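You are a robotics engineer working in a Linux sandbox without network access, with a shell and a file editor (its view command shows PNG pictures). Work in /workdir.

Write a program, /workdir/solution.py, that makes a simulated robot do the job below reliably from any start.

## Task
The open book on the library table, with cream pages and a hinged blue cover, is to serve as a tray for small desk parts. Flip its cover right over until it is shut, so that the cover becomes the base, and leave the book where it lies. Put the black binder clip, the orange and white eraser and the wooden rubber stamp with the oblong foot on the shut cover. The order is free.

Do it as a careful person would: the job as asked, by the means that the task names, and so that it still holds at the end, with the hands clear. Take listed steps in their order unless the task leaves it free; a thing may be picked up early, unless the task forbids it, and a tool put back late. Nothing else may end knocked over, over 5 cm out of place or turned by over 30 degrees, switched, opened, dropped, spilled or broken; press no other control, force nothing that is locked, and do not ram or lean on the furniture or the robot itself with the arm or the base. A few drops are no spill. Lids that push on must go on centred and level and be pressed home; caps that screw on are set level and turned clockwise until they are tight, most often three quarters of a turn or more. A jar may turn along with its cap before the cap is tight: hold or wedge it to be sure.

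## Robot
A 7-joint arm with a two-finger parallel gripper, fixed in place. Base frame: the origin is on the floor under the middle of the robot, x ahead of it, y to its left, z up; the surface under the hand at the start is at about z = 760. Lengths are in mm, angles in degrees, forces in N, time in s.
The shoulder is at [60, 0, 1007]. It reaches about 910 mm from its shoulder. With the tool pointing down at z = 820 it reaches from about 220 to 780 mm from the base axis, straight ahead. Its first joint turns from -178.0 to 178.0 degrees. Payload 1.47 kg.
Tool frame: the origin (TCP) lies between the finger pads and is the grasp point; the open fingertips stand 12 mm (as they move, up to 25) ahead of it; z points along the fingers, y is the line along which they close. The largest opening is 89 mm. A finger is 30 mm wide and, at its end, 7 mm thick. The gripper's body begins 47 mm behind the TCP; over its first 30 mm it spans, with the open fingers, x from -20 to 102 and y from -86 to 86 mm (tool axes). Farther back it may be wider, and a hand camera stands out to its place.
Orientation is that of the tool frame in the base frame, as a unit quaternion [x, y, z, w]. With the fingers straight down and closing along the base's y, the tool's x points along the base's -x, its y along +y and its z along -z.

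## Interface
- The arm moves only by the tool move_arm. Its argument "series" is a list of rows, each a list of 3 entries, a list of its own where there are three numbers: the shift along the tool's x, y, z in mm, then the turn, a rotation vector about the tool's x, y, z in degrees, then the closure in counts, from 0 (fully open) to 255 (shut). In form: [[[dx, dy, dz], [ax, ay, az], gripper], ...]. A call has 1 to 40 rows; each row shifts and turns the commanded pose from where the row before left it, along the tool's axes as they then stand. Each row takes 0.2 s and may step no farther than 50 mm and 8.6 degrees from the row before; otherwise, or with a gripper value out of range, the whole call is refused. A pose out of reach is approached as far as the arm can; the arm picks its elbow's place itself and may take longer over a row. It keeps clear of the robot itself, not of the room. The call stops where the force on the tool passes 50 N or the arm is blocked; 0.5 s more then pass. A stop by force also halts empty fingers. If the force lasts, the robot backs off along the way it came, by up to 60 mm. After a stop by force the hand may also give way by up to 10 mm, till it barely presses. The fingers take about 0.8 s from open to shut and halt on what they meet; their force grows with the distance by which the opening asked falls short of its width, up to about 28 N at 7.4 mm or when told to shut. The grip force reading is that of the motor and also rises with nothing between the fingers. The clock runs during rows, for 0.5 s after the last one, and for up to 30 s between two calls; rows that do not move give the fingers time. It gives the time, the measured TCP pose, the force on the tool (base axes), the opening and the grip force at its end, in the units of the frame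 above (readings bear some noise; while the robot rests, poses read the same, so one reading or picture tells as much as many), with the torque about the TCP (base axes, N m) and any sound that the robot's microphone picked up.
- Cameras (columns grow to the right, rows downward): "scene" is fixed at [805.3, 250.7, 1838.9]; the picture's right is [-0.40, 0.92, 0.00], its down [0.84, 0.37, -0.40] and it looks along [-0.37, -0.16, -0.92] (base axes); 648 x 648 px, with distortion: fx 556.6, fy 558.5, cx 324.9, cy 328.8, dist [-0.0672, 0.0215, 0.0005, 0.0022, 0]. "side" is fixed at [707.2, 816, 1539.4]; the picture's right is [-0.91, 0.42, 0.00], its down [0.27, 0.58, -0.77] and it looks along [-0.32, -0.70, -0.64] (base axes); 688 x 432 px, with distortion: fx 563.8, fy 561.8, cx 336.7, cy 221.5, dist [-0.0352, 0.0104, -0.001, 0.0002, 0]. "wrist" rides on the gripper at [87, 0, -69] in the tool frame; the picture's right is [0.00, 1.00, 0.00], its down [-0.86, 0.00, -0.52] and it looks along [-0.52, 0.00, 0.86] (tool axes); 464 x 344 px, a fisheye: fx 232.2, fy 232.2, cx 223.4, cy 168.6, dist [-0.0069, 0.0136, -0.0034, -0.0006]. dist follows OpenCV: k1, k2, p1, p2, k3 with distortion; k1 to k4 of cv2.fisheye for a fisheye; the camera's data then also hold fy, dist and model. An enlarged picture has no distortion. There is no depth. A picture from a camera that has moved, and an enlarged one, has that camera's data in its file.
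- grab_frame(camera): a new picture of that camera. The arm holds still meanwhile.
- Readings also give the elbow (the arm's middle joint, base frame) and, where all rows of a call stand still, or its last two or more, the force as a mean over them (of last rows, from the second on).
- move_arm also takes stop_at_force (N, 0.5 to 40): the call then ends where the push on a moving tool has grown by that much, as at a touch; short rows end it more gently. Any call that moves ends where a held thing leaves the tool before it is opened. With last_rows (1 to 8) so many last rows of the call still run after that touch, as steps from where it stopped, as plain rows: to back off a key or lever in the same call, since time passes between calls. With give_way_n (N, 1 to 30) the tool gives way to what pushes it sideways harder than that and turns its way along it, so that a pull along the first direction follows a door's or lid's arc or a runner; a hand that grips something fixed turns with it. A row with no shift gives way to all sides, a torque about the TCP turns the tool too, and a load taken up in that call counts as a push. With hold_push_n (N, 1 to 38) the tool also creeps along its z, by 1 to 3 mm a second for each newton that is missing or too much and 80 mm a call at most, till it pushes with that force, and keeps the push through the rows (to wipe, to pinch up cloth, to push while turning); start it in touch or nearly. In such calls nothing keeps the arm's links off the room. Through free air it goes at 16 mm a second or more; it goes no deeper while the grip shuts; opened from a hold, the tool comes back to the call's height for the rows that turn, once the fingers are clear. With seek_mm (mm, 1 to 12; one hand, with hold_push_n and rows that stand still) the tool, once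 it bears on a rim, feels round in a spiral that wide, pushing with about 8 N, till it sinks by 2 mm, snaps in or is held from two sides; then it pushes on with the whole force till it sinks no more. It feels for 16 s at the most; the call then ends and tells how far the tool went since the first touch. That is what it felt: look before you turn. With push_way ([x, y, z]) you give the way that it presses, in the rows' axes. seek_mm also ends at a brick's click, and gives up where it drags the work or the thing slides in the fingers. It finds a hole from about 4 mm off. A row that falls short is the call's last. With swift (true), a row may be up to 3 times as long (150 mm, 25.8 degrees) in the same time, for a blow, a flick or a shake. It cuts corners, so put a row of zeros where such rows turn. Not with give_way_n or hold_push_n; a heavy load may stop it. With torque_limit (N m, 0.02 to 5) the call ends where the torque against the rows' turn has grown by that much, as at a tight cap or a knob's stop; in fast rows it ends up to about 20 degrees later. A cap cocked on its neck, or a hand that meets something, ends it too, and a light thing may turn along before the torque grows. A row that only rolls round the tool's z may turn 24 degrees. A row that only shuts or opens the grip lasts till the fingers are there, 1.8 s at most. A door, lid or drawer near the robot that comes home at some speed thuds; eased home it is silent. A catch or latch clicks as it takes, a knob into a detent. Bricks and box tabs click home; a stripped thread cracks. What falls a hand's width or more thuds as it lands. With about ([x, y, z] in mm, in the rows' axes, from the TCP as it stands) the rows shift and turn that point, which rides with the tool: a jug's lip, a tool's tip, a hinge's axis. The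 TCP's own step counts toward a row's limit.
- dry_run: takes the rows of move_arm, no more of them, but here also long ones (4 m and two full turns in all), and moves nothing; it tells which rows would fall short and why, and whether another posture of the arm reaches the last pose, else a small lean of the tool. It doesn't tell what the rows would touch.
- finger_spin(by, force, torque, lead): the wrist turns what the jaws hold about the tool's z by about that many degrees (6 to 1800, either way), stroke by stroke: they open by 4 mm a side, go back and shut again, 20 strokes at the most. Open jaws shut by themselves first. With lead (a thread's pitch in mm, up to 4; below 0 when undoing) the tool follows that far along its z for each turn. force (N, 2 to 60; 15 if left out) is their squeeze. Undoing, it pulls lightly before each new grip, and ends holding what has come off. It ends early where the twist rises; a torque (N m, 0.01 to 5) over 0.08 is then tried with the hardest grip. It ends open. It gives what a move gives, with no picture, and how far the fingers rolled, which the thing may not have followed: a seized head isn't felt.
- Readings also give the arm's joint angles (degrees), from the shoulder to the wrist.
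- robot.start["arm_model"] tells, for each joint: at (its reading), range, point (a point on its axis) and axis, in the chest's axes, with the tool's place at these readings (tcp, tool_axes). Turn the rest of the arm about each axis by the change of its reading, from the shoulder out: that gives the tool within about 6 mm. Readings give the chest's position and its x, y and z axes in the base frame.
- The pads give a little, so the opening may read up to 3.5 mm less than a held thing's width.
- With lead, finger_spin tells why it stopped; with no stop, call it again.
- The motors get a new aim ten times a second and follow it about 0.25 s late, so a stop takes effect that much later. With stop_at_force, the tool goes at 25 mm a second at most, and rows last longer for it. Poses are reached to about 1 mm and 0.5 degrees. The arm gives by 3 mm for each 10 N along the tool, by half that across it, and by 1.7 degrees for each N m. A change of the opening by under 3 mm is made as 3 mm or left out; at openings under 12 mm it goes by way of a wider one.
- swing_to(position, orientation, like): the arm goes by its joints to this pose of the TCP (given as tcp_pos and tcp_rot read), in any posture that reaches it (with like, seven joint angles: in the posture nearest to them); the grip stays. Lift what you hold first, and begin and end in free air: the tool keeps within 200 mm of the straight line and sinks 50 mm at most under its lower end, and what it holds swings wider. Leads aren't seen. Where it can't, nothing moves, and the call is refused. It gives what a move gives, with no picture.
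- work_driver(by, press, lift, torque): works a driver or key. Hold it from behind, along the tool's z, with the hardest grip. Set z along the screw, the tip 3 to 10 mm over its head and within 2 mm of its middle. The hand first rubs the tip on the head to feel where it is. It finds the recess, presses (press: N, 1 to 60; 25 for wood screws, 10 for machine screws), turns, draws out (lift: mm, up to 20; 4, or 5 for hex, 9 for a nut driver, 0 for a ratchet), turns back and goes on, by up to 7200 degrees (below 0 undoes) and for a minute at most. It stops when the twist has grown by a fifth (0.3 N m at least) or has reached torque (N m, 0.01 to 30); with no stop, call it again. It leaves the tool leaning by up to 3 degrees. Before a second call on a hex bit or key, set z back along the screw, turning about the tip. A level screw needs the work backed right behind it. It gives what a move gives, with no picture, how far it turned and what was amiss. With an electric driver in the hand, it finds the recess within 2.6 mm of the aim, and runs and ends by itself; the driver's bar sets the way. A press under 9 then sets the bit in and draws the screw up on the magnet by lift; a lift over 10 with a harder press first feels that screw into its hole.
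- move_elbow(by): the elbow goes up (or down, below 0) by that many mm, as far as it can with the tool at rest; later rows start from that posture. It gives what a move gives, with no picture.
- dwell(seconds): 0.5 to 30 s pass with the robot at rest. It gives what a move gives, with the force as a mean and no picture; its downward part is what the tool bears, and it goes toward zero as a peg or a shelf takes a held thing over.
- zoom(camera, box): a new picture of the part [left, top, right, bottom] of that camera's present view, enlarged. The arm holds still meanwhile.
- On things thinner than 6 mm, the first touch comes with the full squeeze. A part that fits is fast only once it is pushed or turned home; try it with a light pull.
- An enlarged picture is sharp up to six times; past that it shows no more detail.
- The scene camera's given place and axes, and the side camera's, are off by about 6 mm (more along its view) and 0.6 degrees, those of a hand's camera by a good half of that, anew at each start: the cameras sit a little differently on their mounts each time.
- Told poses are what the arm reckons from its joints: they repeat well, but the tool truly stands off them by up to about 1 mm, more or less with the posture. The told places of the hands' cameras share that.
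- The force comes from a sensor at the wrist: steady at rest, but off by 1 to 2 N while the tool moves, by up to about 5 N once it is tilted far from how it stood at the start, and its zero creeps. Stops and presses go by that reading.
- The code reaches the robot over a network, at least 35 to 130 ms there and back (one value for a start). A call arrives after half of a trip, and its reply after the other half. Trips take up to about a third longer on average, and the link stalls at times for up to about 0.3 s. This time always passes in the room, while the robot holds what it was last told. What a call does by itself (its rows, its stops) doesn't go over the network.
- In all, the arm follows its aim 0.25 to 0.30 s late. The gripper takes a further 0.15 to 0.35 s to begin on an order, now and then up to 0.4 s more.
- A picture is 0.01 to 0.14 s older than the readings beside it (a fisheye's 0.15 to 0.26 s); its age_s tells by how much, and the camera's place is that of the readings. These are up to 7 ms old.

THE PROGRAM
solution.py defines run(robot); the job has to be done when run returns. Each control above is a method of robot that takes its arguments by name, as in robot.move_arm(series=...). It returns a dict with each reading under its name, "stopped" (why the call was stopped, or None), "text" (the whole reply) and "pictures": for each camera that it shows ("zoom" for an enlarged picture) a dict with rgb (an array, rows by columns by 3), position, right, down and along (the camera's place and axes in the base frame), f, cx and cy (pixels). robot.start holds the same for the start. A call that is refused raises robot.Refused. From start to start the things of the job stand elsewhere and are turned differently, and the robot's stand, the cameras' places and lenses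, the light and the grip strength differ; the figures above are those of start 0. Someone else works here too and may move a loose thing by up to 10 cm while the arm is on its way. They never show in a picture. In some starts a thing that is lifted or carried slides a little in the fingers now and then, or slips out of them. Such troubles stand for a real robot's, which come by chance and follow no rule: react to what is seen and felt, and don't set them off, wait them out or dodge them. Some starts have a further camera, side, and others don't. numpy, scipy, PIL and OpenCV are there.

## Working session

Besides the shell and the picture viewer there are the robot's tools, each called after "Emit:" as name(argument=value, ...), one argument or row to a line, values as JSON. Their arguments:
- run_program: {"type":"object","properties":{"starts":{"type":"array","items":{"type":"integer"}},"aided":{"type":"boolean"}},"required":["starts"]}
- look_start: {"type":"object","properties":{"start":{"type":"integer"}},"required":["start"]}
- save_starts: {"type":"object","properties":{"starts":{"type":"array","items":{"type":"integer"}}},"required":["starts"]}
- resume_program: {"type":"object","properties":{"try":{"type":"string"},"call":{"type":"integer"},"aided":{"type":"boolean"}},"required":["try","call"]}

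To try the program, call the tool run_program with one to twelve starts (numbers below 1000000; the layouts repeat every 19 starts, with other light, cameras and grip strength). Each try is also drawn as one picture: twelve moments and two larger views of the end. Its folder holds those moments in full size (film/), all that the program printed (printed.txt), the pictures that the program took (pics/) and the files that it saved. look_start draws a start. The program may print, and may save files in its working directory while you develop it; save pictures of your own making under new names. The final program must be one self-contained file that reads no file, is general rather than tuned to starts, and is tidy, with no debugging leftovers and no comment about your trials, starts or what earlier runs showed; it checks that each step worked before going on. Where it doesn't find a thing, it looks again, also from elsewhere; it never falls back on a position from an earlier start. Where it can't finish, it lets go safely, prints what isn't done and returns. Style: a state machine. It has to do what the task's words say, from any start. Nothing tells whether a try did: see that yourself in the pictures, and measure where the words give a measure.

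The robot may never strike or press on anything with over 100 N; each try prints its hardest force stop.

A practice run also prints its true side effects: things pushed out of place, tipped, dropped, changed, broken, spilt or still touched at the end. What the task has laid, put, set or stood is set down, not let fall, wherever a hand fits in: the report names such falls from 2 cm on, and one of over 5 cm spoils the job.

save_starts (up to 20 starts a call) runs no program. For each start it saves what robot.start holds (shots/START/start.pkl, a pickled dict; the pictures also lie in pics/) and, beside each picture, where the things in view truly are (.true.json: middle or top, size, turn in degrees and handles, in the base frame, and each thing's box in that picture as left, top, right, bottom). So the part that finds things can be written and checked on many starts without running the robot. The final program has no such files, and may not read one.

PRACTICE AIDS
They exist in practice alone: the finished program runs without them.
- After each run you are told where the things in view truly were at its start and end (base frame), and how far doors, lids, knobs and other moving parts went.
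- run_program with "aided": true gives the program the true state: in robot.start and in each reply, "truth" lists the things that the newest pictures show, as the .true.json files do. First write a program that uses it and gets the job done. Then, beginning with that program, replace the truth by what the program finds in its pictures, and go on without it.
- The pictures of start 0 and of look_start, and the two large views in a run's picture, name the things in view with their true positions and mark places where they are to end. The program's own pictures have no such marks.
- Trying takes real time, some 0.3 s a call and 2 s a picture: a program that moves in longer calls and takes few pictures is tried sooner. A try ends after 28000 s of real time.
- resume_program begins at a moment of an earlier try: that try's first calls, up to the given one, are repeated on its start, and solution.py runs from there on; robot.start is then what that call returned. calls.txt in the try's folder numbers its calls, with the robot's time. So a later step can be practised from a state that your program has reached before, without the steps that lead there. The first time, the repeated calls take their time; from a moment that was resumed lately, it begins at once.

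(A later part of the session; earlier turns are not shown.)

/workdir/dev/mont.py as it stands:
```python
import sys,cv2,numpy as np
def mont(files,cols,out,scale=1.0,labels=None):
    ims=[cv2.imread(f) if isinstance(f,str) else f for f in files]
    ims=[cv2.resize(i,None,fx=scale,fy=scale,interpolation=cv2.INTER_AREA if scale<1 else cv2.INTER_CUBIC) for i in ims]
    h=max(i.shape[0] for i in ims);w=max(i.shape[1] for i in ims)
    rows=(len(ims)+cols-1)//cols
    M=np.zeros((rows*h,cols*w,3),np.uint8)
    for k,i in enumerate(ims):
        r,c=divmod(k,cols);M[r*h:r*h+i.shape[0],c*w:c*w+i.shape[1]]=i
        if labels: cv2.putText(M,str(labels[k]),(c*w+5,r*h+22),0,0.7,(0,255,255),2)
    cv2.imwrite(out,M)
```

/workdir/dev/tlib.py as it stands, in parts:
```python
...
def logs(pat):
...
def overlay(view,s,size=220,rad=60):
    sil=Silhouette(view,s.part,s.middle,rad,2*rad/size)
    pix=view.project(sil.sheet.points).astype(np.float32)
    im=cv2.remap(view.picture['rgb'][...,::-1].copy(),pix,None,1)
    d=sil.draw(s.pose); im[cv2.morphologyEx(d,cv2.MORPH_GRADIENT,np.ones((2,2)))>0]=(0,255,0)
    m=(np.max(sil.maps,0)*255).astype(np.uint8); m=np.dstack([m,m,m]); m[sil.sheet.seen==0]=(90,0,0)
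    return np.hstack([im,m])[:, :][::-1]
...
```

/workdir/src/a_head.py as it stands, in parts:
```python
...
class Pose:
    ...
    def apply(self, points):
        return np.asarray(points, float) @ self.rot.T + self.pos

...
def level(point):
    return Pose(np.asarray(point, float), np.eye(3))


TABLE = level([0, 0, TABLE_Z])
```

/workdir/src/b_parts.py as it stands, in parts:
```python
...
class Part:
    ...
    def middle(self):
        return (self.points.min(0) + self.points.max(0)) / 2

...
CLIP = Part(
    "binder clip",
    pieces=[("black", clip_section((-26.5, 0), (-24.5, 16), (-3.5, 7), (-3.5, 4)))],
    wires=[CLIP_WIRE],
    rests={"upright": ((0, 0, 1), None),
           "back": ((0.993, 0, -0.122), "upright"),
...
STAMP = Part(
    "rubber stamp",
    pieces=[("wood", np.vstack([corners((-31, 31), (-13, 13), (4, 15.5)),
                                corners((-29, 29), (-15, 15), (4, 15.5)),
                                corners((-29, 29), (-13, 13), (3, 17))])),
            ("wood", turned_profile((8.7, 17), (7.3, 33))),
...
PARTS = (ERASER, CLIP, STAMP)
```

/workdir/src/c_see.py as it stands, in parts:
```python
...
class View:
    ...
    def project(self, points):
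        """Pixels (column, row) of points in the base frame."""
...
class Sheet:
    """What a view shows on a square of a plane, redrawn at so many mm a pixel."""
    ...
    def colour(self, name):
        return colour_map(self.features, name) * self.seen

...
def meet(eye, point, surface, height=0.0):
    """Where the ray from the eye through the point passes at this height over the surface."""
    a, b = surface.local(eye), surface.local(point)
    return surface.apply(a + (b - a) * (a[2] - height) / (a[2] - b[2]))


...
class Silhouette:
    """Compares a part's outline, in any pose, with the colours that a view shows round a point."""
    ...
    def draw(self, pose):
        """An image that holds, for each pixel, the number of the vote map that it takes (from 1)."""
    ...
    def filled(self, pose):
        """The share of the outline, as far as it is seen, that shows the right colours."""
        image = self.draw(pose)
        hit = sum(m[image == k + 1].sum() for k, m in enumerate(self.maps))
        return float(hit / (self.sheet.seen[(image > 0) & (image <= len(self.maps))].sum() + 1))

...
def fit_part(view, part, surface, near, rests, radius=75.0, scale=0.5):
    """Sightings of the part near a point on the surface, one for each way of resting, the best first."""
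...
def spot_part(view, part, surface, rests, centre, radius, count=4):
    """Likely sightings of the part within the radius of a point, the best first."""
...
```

View /workdir/runs/014_start5/film.png

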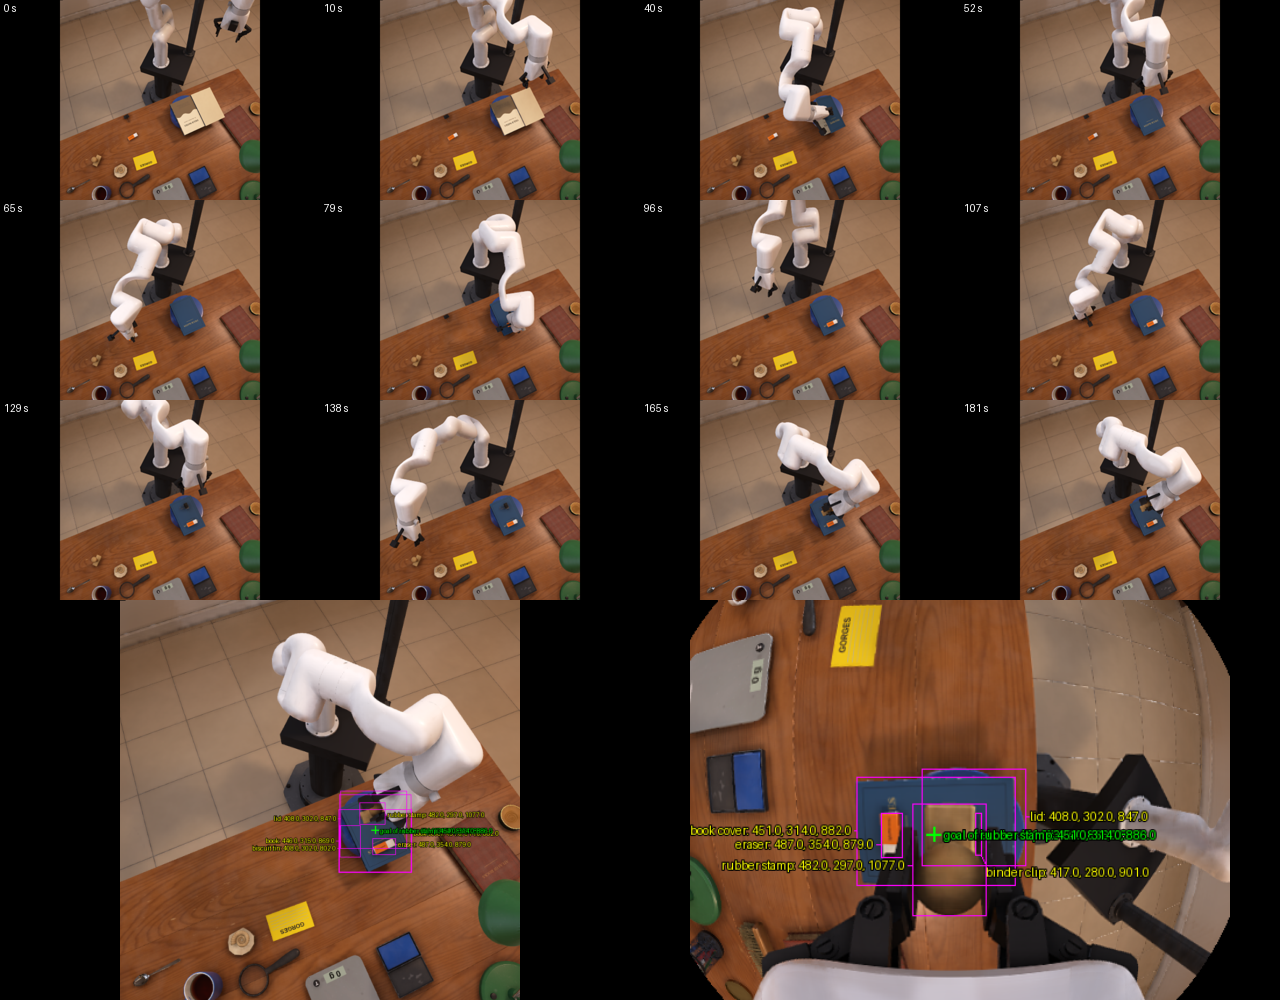

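```bash
cd /workdir && grep -E "call [0-9]+ (move|swing)|>>" runs/014_start5/lines.txt | sed -E 's/F \[[^]]*\]//' | head -75 | cut -c1-130; cat dev/tlib.py
```

```text
>> prepare call 0 pic 0
   call 1 swing_to 0 2.7 [116.5, 369.2, 1201.0]  w 88.9 q [78, -14, 3, 93, 1, 102, -1]  
   call 2 move_arm 1 3.6 [116.5, 369.1, 1201.1]  w 88.9 q [78, -14, 3, 93, 1, 102, -1]  
>> find_book call 2 pic 0
   call 4 move_arm 10 7.3 [322.1, 371.4, 1133.6]  w 88.9 q [67, -14, -10, 108, -3, 74, 2]  
>> calibrate call 6 pic 3
   call 7 move_arm 4 9.9 [326.7, 372.3, 1112.4]  w 88.9 q [66, -14, -10, 111, -3, 71, 2]  
   call 10 move_arm 18 14.5 [387.3, 322.8, 1096.4]  w 88.9 q [57, -10, -20, 110, 18, 74, 55]  
   call 13 move_arm 32 21.8 [262.4, 414.1, 1098.5]  w 88.9 q [77, -9, -3, 109, -22, 76, -52]  
>> shut_cover call 15 pic 9
   call 16 move_arm 1 23.5 [262.5, 414.0, 1098.5]  w 43.9 q [77, -9, -3, 109, -22, 76, -52]  
   call 17 move_arm 20 28.1 [272.8, 488.9, 886.8]  w 43.9 q [89, 39, -6, 85, -40, 91, 39]  
   call 19 move_arm 12 31.4 [313.4, 451.8, 890.4]  w 43.9 q [86, 32, -7, 96, -43, 84, 38]  
   call 20 move_arm 40 40.0 [486.7, 304.6, 978.9]  w 43.9 q [34, 21, -19, 95, 45, 88, -32]  
   call 21 move_arm 6 41.9 [497.9, 279.8, 930.5]  w 43.9 q [25, 31, -17, 94, 56, 96, -40]  
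   call 22 move_arm 14 45.3 [526.1, 251.1, 924.2]  w 43.9 q [20, 36, -17, 87, 55, 100, -41]  ['heard: thud']
   call 23 move_arm 2 46.4 [526.4, 251.3, 1005.0]  w 43.9 q [19, 31, -16, 82, 55, 107, -33]  
   call 24 move_arm 1 47.8 [526.4, 251.2, 1005.2]  w 88.9 q [19, 32, -16, 82, 55, 107, -33]  
>> inspect call 24 pic 10
   call 25 move_arm 16 51.6 [420.7, 292.2, 1149.9]  w 88.9 q [45, -11, -6, 102, -1, 77, 1]  
>> find_part eraser call 28 pic 13
   call 29 move_arm 14 56.7 [589.0, 41.9, 990.9]  w 88.9 q [27, -3, -22, 123, -2, 40, 2]  
>> aim eraser call 31 pic 15
   call 32 move_arm 1 58.9 [588.8, 42.4, 991.1]  w 50.0 q [27, -3, -22, 123, -2, 40, 2]  
   call 33 move_arm 12 62.0 [662.4, 47.3, 876.5]  w 50.0 q [25, 33, -26, 90, 16, 61, 32]  
>> aim eraser call 35 pic 17
   call 36 move_arm 1 63.6 [662.4, 47.3, 876.6]  w 50.0 q [25, 33, -26, 90, 16, 60, 32]  
   call 37 move_arm 4 65.1 [663.6, 44.3, 876.6]  w 50.0 q [24, 34, -26, 89, 16, 61, 32]  
>> grip eraser call 37 pic 17
   call 38 move_arm 19 69.5 [663.2, 44.8, 787.4]  w 50.0 q [23, 40, -23, 94, 19, 50, 30]  
   call 40 move_arm 1 71.1 [663.2, 44.5, 787.3]  w 22.0 q [23, 40, -23, 94, 19, 50, 30]  
>> carry eraser call 40 pic 18
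   call 41 move_arm 18 75.5 [494.9, 356.2, 920.0]  w 22.0 q [54, 32, -21, 81, 12, 82, 76]  
>> set_down eraser call 41 pic 18
   call 42 move_arm 26 79.4 [492.0, 354.5, 900.1]  w 22.0 q [55, 33, -23, 84, 14, 79, 75] stopped in row 16: the force on the tool
   call 43 move_arm 1 80.7 [492.1, 354.5, 900.0]  w 38.2 q [55, 33, -23, 84, 14, 79, 75]  
   call 44 move_arm 5 82.3 [507.2, 362.4, 978.4]  w 38.2 q [52, 35, -22, 68, 13, 93, 76]  
   call 45 move_arm 1 83.9 [507.2, 362.4, 978.5]  w 88.6 q [52, 35, -22, 67, 13, 93, 76]  
>> inspect call 45 pic 18
   call 46 move_arm 20 88.6 [416.9, 288.7, 1133.5]  w 88.6 q [56, -13, -15, 107, -4, 74, 3]  
>> find_part binder clip call 49 pic 21
   call 50 move_arm 15 93.9 [480.8, -50.2, 992.5]  w 88.6 q [31, -29, -35, 142, -25, 45, 19]  
>> aim binder clip call 52 pic 23
   call 53 move_arm 1 96.0 [480.9, -49.9, 992.7]  w 59.8 q [31, -29, -35, 142, -25, 45, 19]  
   call 54 move_arm 16 99.8 [558.6, -47.8, 876.5]  w 59.8 q [41, 18, -50, 117, 18, 52, -69]  
>> aim binder clip call 56 pic 25
   call 57 move_arm 1 101.3 [558.6, -47.9, 876.5]  w 59.8 q [41, 18, -50, 117, 18, 52, -69]  
   call 58 move_arm 4 102.8 [558.7, -46.9, 876.3]  w 59.8 q [42, 18, -50, 117, 17, 52, -68]  
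>> grip binder clip call 58 pic 25
   call 59 move_arm 19 107.2 [558.5, -47.4, 786.4]  w 59.8 q [34, 28, -41, 120, 28, 41, -76]  
   call 61 move_arm 1 109.6 [558.2, -46.9, 786.6]  w 32.0 q [34, 28, -41, 120, 28, 41, -76]  
>> carry binder clip call 61 pic 26
   call 62 move_arm 23 115.1 [414.7, 295.4, 943.8]  w 32.0 q [99, 22, -68, 106, 21, 80, 68]  
>> set_down binder clip call 62 pic 26
   call 63 move_arm 27 119.6 [410.0, 292.4, 920.4]  w 32.0 q [99, 23, -68, 110, 22, 76, 68] stopped in row 19: the force on the to
   call 64 move_arm 1 120.8 [410.0, 292.4, 920.4]  w 47.9 q [99, 23, -68, 110, 22, 76, 68]  
   call 65 move_arm 4 122.3 [425.3, 302.2, 998.2]  w 47.9 q [95, 22, -67, 96, 19, 88, 70]  
   call 66 move_arm 1 124.3 [425.6, 301.5, 998.2]  w 88.9 q [95, 22, -67, 96, 19, 88, 69]  
>> inspect call 66 pic 26
   call 67 move_arm 22 129.3 [417.4, 290.1, 1135.4]  w 88.9 q [106, -24, -53, 105, -23, 79, 18]  
>> find_part rubber stamp call 70 pic 29
   call 71 move_arm 21 136.0 [783.1, -77.4, 1016.6]  w 88.9 q [141, -47, -123, 68, -46, 62, 21]  
>> aim rubber stamp call 73 pic 31
   call 74 move_arm 1 138.0 [782.9, -77.2, 1016.8]  w 58.7 q [141, -46, -123, 68, -46, 62, 21]  
   call 75 move_arm 6 139.9 [823.0, -92.6, 905.2]  w 58.7 q [140, -58, -127, 71, -53, 43, 15]  
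>> aim rubber stamp call 77 pic 33
   call 78 move_arm 1 141.2 [822.7, -92.4, 904.7]  w 58.7 q [140, -58, -127, 71, -53, 43, 15]  
   call 79 move_arm 4 142.7 [821.8, -93.2, 903.7]  w 58.7 q [140, -58, -127, 71, -53, 42, 15]  
>> grip rubber stamp call 79 pic 33
   call 80 move_arm 18 146.9 [867.1, -91.3, 825.5]  w 58.7 q [151, -73, -131, 52, -56, 42, 11]  
   call 82 move_arm 1 148.5 [867.0, -91.5, 826.1]  w 31.3 q [151, -73, -131, 52, -56, 42, 11]  
>> carry rubber stamp call 82 pic 34
   call 83 move_arm 26 154.6 [476.0, 322.1, 971.8]  w 31.3 q [175, -58, -89, 87, -73, 117, 121]  ['out of reach, approached as far
>> recover rubber stamp call 83 pic 34
   call 84 move_arm 26 155.9 [477.7, 321.0, 981.7]  w 31.3 q [175, -57, -88, 86, -72, 118, 120]  ['out of reach, approached as far
import pickle,glob,json,sys,time
sys.path.insert(0,'/workdir/dev')
exec(''.join(open(f).read() for f in sorted(glob.glob('/workdir/src/[a-z]_*.py'))))
from mont import mont
def TR(tr): return {x['name']:x for x in tr}
def logs(pat):
    for d in sorted(glob.glob(pat)):
        ref=None
        for tag,pic,tr,o,p,R,*m in pickle.load(open(d,'rb')):
            if 'zoom' not in tag:
                r=table_colour(pic['rgb'])
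                if r is not None: ref=r
                else: print('noref',d,tag)
            yield d.split('/')[-2],tag,(lambda pic=pic,ref=ref,o=o,p=p,R=R,tag=tag,m=m: View(pic,ref,[] if tag=='scene' else [Pose(p,R).apply(x) for x in hand_pieces(o)],*([] if tag in("scene","side") else m))),TR(tr)
def cover_truth(T):
    c=T['book cover']; P=np.array(c['pivot']); v=-unit(c['axis']); d=np.array(c['handles'][0])-P; d=unit(d-v*(d@v))
    n=np.cross(d,v); n*=np.sign(n[2]); return Pose(np.array(c['centre'],float),frame(n,d))
def overlay(view,s,size=220,rad=60):
    sil=Silhouette(view,s.part,s.middle,rad,2*rad/size)
    pix=view.project(sil.sheet.points).astype(np.float32)
    im=cv2.remap(view.picture['rgb'][...,::-1].copy(),pix,None,1)
    d=sil.draw(s.pose); im[cv2.morphologyEx(d,cv2.MORPH_GRADIENT,np.ones((2,2)))>0]=(0,255,0)
    m=(np.max(sil.maps,0)*255).astype(np.uint8); m=np.dstack([m,m,m]); m[sil.sheet.seen==0]=(90,0,0)
    return np.hstack([im,m])[:, :][::-1]
def part_truth(part,T):
    t=T.get(part.name)
    if t is None: return None
    return np.array(t['centre'],float),t['yaw']+(90 if part is CLIP else 0),t['tilt']
def starts():
    for k in range(19):
        s=pickle.load(open(f'/workdir/shots/{k}/start.pkl','rb')); T={}
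        for c in('wrist','side','scene'):
            T.update(TR(json.load(open(f'/workdir/shots/{k}/pics/000_{c}.true.json'))['things']))
        yield k,s,T
def yaw_of(s): return np.degrees(np.arctan2(s.pose.rot[1,0],s.pose.rot[0,0]))
def wrap(a,m=360): return (a+m/2)%m-m/2
def true_pose(part,T,surface=TABLE):
    c,yaw,tilt=part_truth(part,T)
    if tilt>3 or c[2]>810: return None
    return part.resting('upright',TABLE,c[0],c[1],yaw)
```

```bash
cd /workdir && python - <<'E'
import pickle,cv2,numpy as np
def get(f,idx):
    L=pickle.load(open(f,'rb')); return [(L[i][0],L[i][1]['rgb']) for i in idx]
ims=get('runs/014_start10/log.pkl',[21,23,24])+get('runs/014_start11/log.pkl',[30,31,32,33,34,36])
out=[]
for t,i in ims:
    i=cv2.resize(i,(464,int(464*i.shape[0]/i.shape[1]))); c=np.zeros((464,464,3),np.uint8); c[:min(464,i.shape[0])]=i[:464]; cv2.putText(c,t,(3,15),0,0.5,(255,255,0)); out.append(c)
M=np.vstack([np.hstack(out[k:k+3]) for k in (0,3,6)])
cv2.imwrite('pics/c3_a.png',M[...,::-1])
E
```

```text
(no output)
```

View /workdir/pics/c3_a.png

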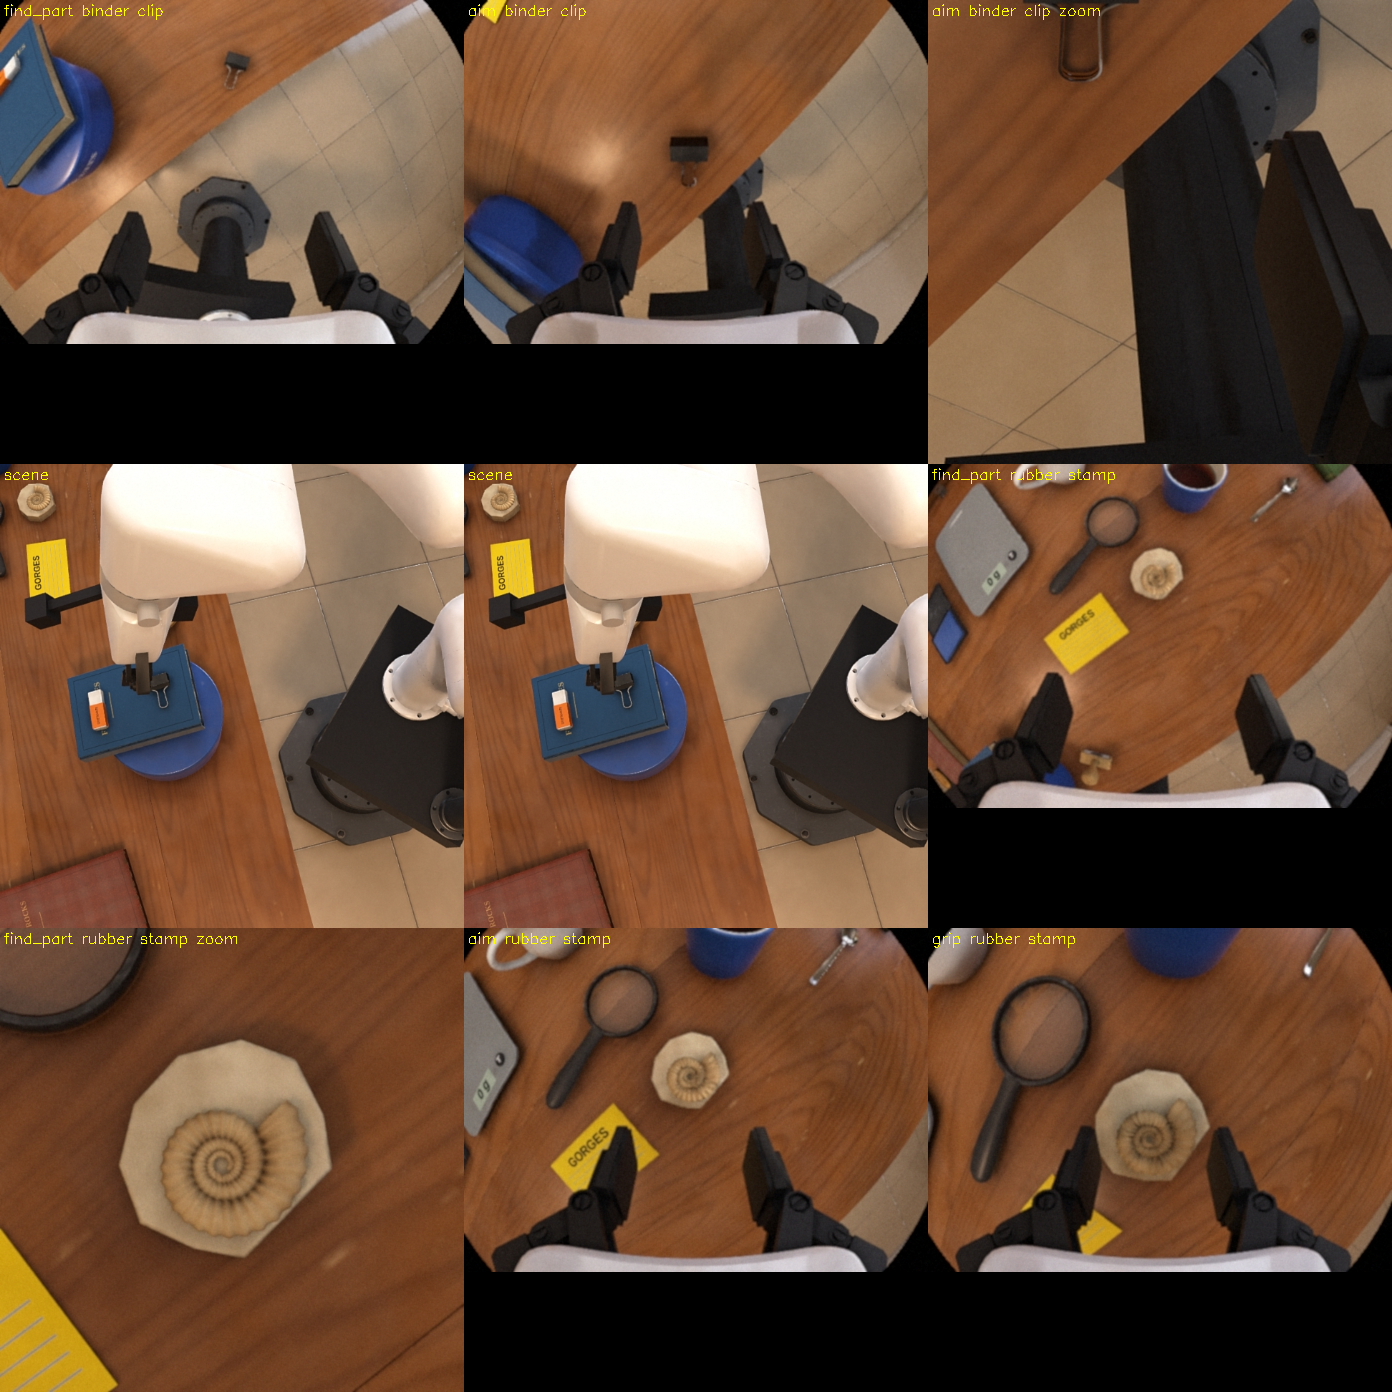

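```bash
cd /workdir
cat > dev/t14.py <<'E'
from tlib import *
def parts_of(sil,pose):
    image=sil.draw(pose); body=(image>0)&(image<=len(sil.maps))
    main=sil.maps[sil.colours.index(sil.part.pieces[0][0])]
    disc=np.ones((2*int(2/sil.sheet.scale)+1,)*2)
    solid=cv2.morphologyEx((main>0.5).astype(np.uint8),cv2.MORPH_OPEN,disc)
    _,patches=cv2.connectedComponents(solid|body)
    spill=main[np.isin(patches,np.unique(patches[body]))&(image==0)].sum()
    return sil.filled(pose),spill/body.sum(),sil.sheet.seen[body].mean()
out=[]
for pat in sys.argv[1:]:
  for d,tag,mk,T in logs(pat):
    if 'zoom' not in tag: continue
    for part in PARTS:
        if part.name not in tag or part.name not in T and not d.endswith('start11'): continue
        v=mk(); h,w=v.seen.shape
        c=v.camera.apply([(w/2-v.picture['cx'])/v.picture['f'],(h/2-v.picture['cy'])/v.picture['f'],1]); near=meet(v.eye,c,TABLE,part.middle[2])
        t=T.get(part.name)
        if t and t['centre'][2]>830: continue
        f=fit_part(v,part,TABLE,near,list(part.rests),65)[0]
        sil=Silhouette(v,part,f.middle,65,0.5)
        err=np.linalg.norm(f.middle[:2]-t['centre'][:2]) if t else 999
        out.append((part.name,err<12,f.rest,t and t['tilt'],f.quality,*parts_of(sil,f.pose),d,tag))
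pickle.dump(out,open('/workdir/dev/t14.pkl','wb'))
for part in PARTS:
  for true in (True,False):
    for up in (True,False):
        r=[o for o in out if o[0]==part.name and o[1]==true and ((o[3] or 0)<10)==up]
        if r: print(part.name,'true' if true else 'DECOY','upright' if up else 'fallen',len(r),*[f'{n} {np.percentile([o[k] for o in r],[0,10,50,90,100]).round(2)}' for n,k in(('q',4),('fill',5),('spill',6))])
E
cd dev && time python t14.py '/workdir/runs/01[1-4]_*/log.pkl'; grep -h "fit " /workdir/runs/010*/lines.txt | head -3; python - <<'E'
import pickle,glob
for f in sorted(glob.glob('/workdir/runs/010*/log.pkl')): print(f,[l[0] for l in pickle.load(open(f,'rb'))])
E
```

```text
noref /workdir/runs/013_start4/log.pkl shut_cover
eraser true upright 65 q [0.68 0.74 0.91 0.94 0.95] fill [0.67 0.74 0.92 0.97 0.97] spill [0.   0.   0.02 0.03 0.04]
eraser DECOY upright 1 q [0.47 0.47 0.47 0.47 0.47] fill [0.52 0.52 0.52 0.52 0.52] spill [0.25 0.25 0.25 0.25 0.25]
binder clip true upright 68 q [0.62 0.84 0.9  0.93 0.95] fill [0.63 0.87 0.92 0.98 1.  ] spill [0.   0.   0.01 0.11 0.49]
binder clip DECOY upright 34 q [0.14 0.16 0.17 0.6  0.78] fill [0.72 0.93 0.99 1.   1.  ] spill [0.   0.47 3.7  4.41 4.74]
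rubber stamp true upright 39 q [0.54 0.78 0.95 0.97 0.98] fill [0.53 0.78 0.95 0.98 0.99] spill [0.   0.   0.   0.01 0.01]
rubber stamp DECOY upright 20 q [0.69 0.7  0.73 0.77 0.77] fill [0.79 0.8  0.83 0.86 0.86] spill [0.12 0.12 0.14 0.15 0.16]
/workdir/runs/010_start21/log.pkl ['open', 'open zoom', 'scene', 'far0 eraser', 'far eraser', 'far eraser zoom', 'hover eraser', 'hover eraser zoom', 'hover eraser', 'hover eraser zoom', 'scene', 'far0 binder clip', 'far binder clip', 'far binder clip zoom', 'hover binder clip', 'hover binder clip zoom', 'hover binder clip', 'hover binder clip zoom', 'scene', 'far0 rubber stamp', 'far rubber stamp', 'far rubber stamp zoom', 'hover rubber stamp', 'hover rubber stamp zoom', 'hover rubber stamp', 'hover rubber stamp zoom']
/workdir/runs/010_start22/log.pkl ['open', 'open zoom', 'scene', 'far0 eraser', 'far eraser', 'far eraser zoom', 'hover eraser', 'hover eraser zoom', 'hover eraser', 'hover eraser zoom', 'scene', 'far0 binder clip', 'far binder clip', 'far binder clip zoom', 'hover binder clip', 'hover binder clip zoom', 'hover binder clip', 'hover binder clip zoom', 'scene', 'far0 rubber stamp', 'far rubber stamp', 'far rubber stamp zoom', 'hover rubber stamp', 'hover rubber stamp zoom', 'hover rubber stamp', 'hover rubber stamp zoom']
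/workdir/runs/010_start23/log.pkl ['open', 'open zoom', 'scene', 'far0 eraser', 'far eraser', 'far eraser zoom', 'hover eraser', 'hover eraser zoom', 'hover eraser', 'hover eraser zoom', 'scene', 'far0 binder clip', 'far binder clip', 'far binder clip zoom', 'hover binder clip', 'hover binder clip zoom', 'hover binder clip', 'hover binder clip zoom', 'scene', 'far0 rubber stamp', 'far rubber stamp', 'far rubber stamp zoom', 'hover rubber stamp', 'hover rubber stamp zoom', 'hover rubber stamp', 'hover rubber stamp zoom']
/workdir/runs/010_start25/log.pkl ['open', 'open zoom', 'scene', 'far0 eraser', 'far eraser', 'far eraser zoom', 'hover eraser', 'hover eraser zoom', 'hover eraser', 'hover eraser zoom', 'scene', 'far0 binder clip', 'far binder clip', 'far binder clip zoom', 'hover binder clip', 'hover binder clip zoom', 'hover binder clip', 'hover binder clip zoom', 'scene', 'far0 rubber stamp', 'far rubber stamp', 'far rubber stamp zoom', 'hover rubber stamp', 'hover rubber stamp zoom', 'hover rubber stamp', 'hover rubber stamp zoom']
/workdir/runs/010_start29/log.pkl ['open', 'open zoom', 'scene', 'far0 eraser', 'far eraser', 'far eraser zoom', 'hover eraser', 'hover eraser zoom', 'hover eraser', 'hover eraser zoom', 'scene', 'far0 binder clip', 'far binder clip', 'far binder clip zoom', 'hover binder clip', 'hover binder clip zoom', 'hover binder clip', 'hover binder clip zoom', 'scene', 'far0 rubber stamp', 'far rubber stamp', 'far rubber stamp zoom', 'hover rubber stamp', 'hover rubber stamp zoom', 'hover rubber stamp', 'hover rubber stamp zoom']
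/workdir/runs/010_start32/log.pkl ['open', 'open zoom', 'scene', 'far0 eraser', 'far eraser', 'far eraser zoom', 'hover eraser', 'hover eraser zoom', 'hover eraser', 'hover eraser zoom', 'scene', 'far0 binder clip', 'far binder clip', 'far binder clip zoom', 'hover binder clip', 'hover binder clip zoom', 'hover binder clip', 'hover binder clip zoom', 'scene', 'far0 rubber stamp', 'far rubber stamp', 'far rubber stamp zoom', 'hover rubber stamp', 'hover rubber stamp zoom', 'hover rubber stamp', 'hover rubber stamp zoom']
real	0m28.619s
user	0m28.554s
sys	0m0.460s
grep: /workdir/runs/010*/lines.txt: No such file or directory
```

```bash
cd /workdir/dev && python - <<'E'
import pickle
out=pickle.load(open('t14.pkl','rb'))
for o in out:
    if (o[1] and (o[4]<0.8 or o[6]>0.08)) or (not o[1] and o[4]>0.4 and 'start11' not in o[8]): print(o[0],o[1],o[2],o[3],*[round(float(x),2) for x in o[4:8]],o[8],o[9])
E
python t14.py '/workdir/runs/010_*/log.pkl'; python - <<'E'
import pickle
out=pickle.load(open('t14.pkl','rb'))
for o in out:
    if (o[3] or 0)>10: print(o[0],o[1],o[2],o[3],*[round(float(x),2) for x in o[4:8]],o[8],o[9])
E
```

```text
rubber stamp True upright 0 0.65 0.65 0.0 1.0 011_start0 grip rubber stamp zoom
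binder clip False back 0 0.66 0.97 0.44 1.0 011_start12 grip binder clip zoom
binder clip False back 0 0.78 0.92 0.05 1.0 011_start12 grip binder clip zoom
rubber stamp True upright 0 0.54 0.53 0.0 1.0 011_start12 grip rubber stamp zoom
binder clip True upright 0 0.66 0.99 0.49 1.0 013_start1 grip binder clip zoom
rubber stamp True upright 0 0.57 0.57 0.0 1.0 013_start1 grip rubber stamp zoom
binder clip True upright 0 0.62 0.63 0.0 1.0 013_start2 grip binder clip zoom
eraser False left side 0 0.47 0.52 0.25 0.77 013_start5 grip eraser zoom
eraser True upright 0 0.68 0.68 0.0 1.0 013_start5 grip eraser zoom
eraser True upright 0 0.76 0.76 0.0 1.0 013_start5 grip eraser zoom
eraser True upright 0 0.69 0.68 0.0 1.0 013_start5 grip eraser zoom
eraser True upright 0 0.72 0.72 0.0 1.0 013_start5 grip eraser zoom
eraser True upright 0 0.72 0.72 0.0 1.0 013_start5 grip eraser zoom
eraser True upright 0 0.68 0.67 0.0 1.0 013_start5 grip eraser zoom
eraser True upright 0 0.7 0.7 0.0 1.0 013_start5 grip eraser zoom
eraser True upright 0 0.76 0.76 0.0 1.0 013_start5 grip eraser zoom
eraser True upright 0 0.69 0.69 0.0 1.0 013_start5 grip eraser zoom
binder clip True upright 0 0.65 0.95 0.47 1.0 013_start5 grip binder clip zoom
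binder clip False back 0 0.66 0.96 0.45 1.0 013_start6 grip binder clip zoom
rubber stamp True upright 0 0.78 0.78 0.0 1.0 013_start6 grip rubber stamp zoom
binder clip True upright 0 0.76 1.0 0.3 1.0 013_start7 grip binder clip zoom
rubber stamp True upright 0 0.75 0.75 0.0 1.0 013_start7 grip rubber stamp zoom
eraser True upright 0 0.79 0.81 0.02 1.0 013_start8 grip eraser zoom
binder clip False left end 0 0.6 0.9 0.5 1.0 013_start8 grip binder clip zoom
binder clip False left end 0 0.59 0.93 0.57 1.0 013_start8 grip binder clip zoom
binder clip True upright 0 0.87 0.98 0.13 1.0 013_start8 aim binder clip zoom
binder clip False left end 0 0.59 0.93 0.58 1.0 013_start8 grip binder clip zoom
binder clip False left end 0 0.57 0.95 0.69 1.0 013_start8 grip binder clip zoom
binder clip False left end 0 0.58 0.94 0.64 1.0 013_start8 grip binder clip zoom
binder clip False left end 0 0.56 0.97 0.76 1.0 013_start8 grip binder clip zoom
binder clip False right end 0 0.58 0.94 0.62 1.0 013_start8 grip binder clip zoom
binder clip True upright 0 0.8 0.99 0.23 1.0 013_start8 aim binder clip zoom
binder clip False right end 0 0.56 0.96 0.74 1.0 013_start8 grip binder clip zoom
binder clip True upright 0 0.89 0.98 0.11 1.0 013_start8 aim binder clip zoom
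binder clip False right end 0 0.56 0.96 0.71 1.0 013_start8 grip binder clip zoom
binder clip True upright 0 0.85 0.98 0.17 1.0 013_start8 aim binder clip zoom
binder clip False right end 0 0.55 0.97 0.76 1.0 013_start8 grip binder clip zoom
rubber stamp True upright 0 0.79 0.78 0.0 1.0 013_start8 grip rubber stamp zoom
binder clip True upright 0 0.89 0.97 0.09 1.0 014_start3 aim binder clip zoom
binder clip True upright 0 0.86 0.98 0.13 1.0 014_start8 aim binder clip zoom
eraser true upright 17 q [0.87 0.88 0.9  0.93 0.95] fill [0.81 0.88 0.92 0.94 0.96] spill [0.   0.   0.01 0.04 0.06]
eraser DECOY upright 1 q [0.18 0.18 0.18 0.18 0.18] fill [0.23 0.23 0.23 0.23 0.23] spill [0. 0. 0. 0. 0.]
binder clip true upright 6 q [0.73 0.78 0.87 0.89 0.9 ] fill [0.74 0.79 0.86 0.9  0.9 ] spill [0.   0.   0.01 0.02 0.02]
binder clip true fallen 11 q [0.74 0.76 0.84 0.89 0.93] fill [0.77 0.77 0.84 0.93 0.94] spill [0.   0.   0.01 0.05 0.07]
binder clip DECOY fallen 1 q [0.9 0.9 0.9 0.9 0.9] fill [0.96 0.96 0.96 0.96 0.96] spill [0.01 0.01 0.01 0.01 0.01]
rubber stamp true fallen 17 q [0.62 0.65 0.7  0.87 0.93] fill [0.62 0.66 0.7  0.88 0.93] spill [0.   0.   0.   0.01 0.01]
rubber stamp DECOY fallen 1 q [0.55 0.55 0.55 0.55 0.55] fill [0.56 0.56 0.56 0.56 0.56] spill [0.37 0.37 0.37 0.37 0.37]
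binder clip True back 97 0.76 0.77 0.01 1.0 010_start21 far binder clip zoom
binder clip True back 97 0.79 0.79 0.0 1.0 010_start21 hover binder clip zoom
binder clip True back 97 0.84 0.85 0.0 1.0 010_start21 hover binder clip zoom
rubber stamp False upright 89 0.55 0.56 0.37 1.0 010_start21 far rubber stamp zoom
rubber stamp True long side 89 0.8 0.8 0.0 1.0 010_start21 hover rubber stamp zoom
rubber stamp True long side 89 0.91 0.92 0.0 1.0 010_start21 hover rubber stamp zoom
binder clip False back 173 0.9 0.96 0.01 0.9 010_start22 far binder clip zoom
binder clip True upright 173 0.88 0.91 0.03 1.0 010_start22 hover binder clip zoom
binder clip True upright 173 0.87 0.93 0.07 1.0 010_start22 hover binder clip zoom
rubber stamp True long side 89 0.7 0.7 0.0 1.0 010_start22 far rubber stamp zoom
rubber stamp True long side 89 0.67 0.67 0.0 1.0 010_start22 hover rubber stamp zoom
rubber stamp True long side 89 0.62 0.62 0.0 1.0 010_start22 hover rubber stamp zoom
binder clip True back 97 0.77 0.77 0.0 1.0 010_start23 far binder clip zoom
binder clip True back 97 0.74 0.77 0.05 1.0 010_start23 hover binder clip zoom
binder clip True back 97 0.8 0.81 0.01 1.0 010_start23 hover binder clip zoom
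rubber stamp True short side 107 0.81 0.82 0.01 1.0 010_start23 far rubber stamp zoom
rubber stamp True short side 107 0.77 0.77 0.0 1.0 010_start23 hover rubber stamp zoom
rubber stamp True short side 107 0.84 0.85 0.0 1.0 010_start23 hover rubber stamp zoom
binder clip True upright 166 0.84 0.84 0.01 1.0 010_start25 far binder clip zoom
binder clip True upright 166 0.89 0.9 0.02 1.0 010_start25 hover binder clip zoom
binder clip True upright 166 0.93 0.94 0.01 1.0 010_start25 hover binder clip zoom
rubber stamp True short side 108 0.74 0.72 0.0 1.0 010_start25 far rubber stamp zoom
rubber stamp True short side 108 0.78 0.78 0.0 1.0 010_start25 hover rubber stamp zoom
rubber stamp True short side 108 0.93 0.93 0.0 1.0 010_start25 hover rubber stamp zoom
rubber stamp True long side 89 0.68 0.67 0.0 1.0 010_start29 far rubber stamp zoom
rubber stamp True long side 89 0.69 0.7 0.01 1.0 010_start29 hover rubber stamp zoom
rubber stamp True long side 89 0.67 0.67 0.0 1.0 010_start29 hover rubber stamp zoom
rubber stamp True long side 89 0.65 0.66 0.0 1.0 010_start32 far rubber stamp zoom
rubber stamp True long side 89 0.65 0.66 0.0 1.0 010_start32 hover rubber stamp zoom
rubber stamp True long side 89 0.7 0.7 0.0 1.0 010_start32 hover rubber stamp zoom
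```

```bash
cd /workdir/dev && cat > t15.py <<'E'
from tlib import *
L=list(logs('/workdir/runs/014_start10/log.pkl'))
d,tag,mk,T=L[23]; v=mk(); near=np.array(T['binder clip']['centre'],float)
sheet=Sheet(v,level(near*(1,1,0)+(0,0,770)),130,2.5)
c=sheet.colour('black'); b=cv2.GaussianBlur(c,(0,0),3.5)-1.5*cv2.GaussianBlur(c,(0,0),14)
im=cv2.remap(v.picture['rgb'][...,::-1].copy(),v.project(sheet.points).astype(np.float32),None,1)
g=lambda a:np.dstack([np.clip(a*255,0,255).astype(np.uint8)]*3)
print(b.max(),b[45:60,45:60].max())
print([(round(s.quality,2),s.middle.round()) for s in spot_part(v,CLIP,TABLE,['upright'],near,130)])
rows=[np.hstack([im,g(c),g(b*2),g(sheet.colour('table')),g(sheet.seen)])]
cv2.imwrite('/workdir/pics/c3_b.png',cv2.resize(np.vstack(rows),None,fx=2.6,fy=2.6))
ims=[]
for d,tag,mk,T in logs('/workdir/runs/010_*/log.pkl'):
    if 'stamp zoom' in tag and 'hover' in tag:
        v=mk(); f=fit_part(v,STAMP,TABLE,np.array(T[STAMP.name]['centre'],float),list(STAMP.rests),65)[0]; ims.append(overlay(v,f))
cv2.imwrite('/workdir/pics/c3_c.png',np.vstack([np.hstack(ims[k:k+3]) for k in range(0,12,3)]))
E
python t15.py
```

```text
0.5765282 0.5765282
[(0.25, array([473.,  57., 768.])), (0.24, array([488.,  24., 768.])), (0.21, array([493.,  18., 768.])), (0.17, array([487.,  25., 768.]))]
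```

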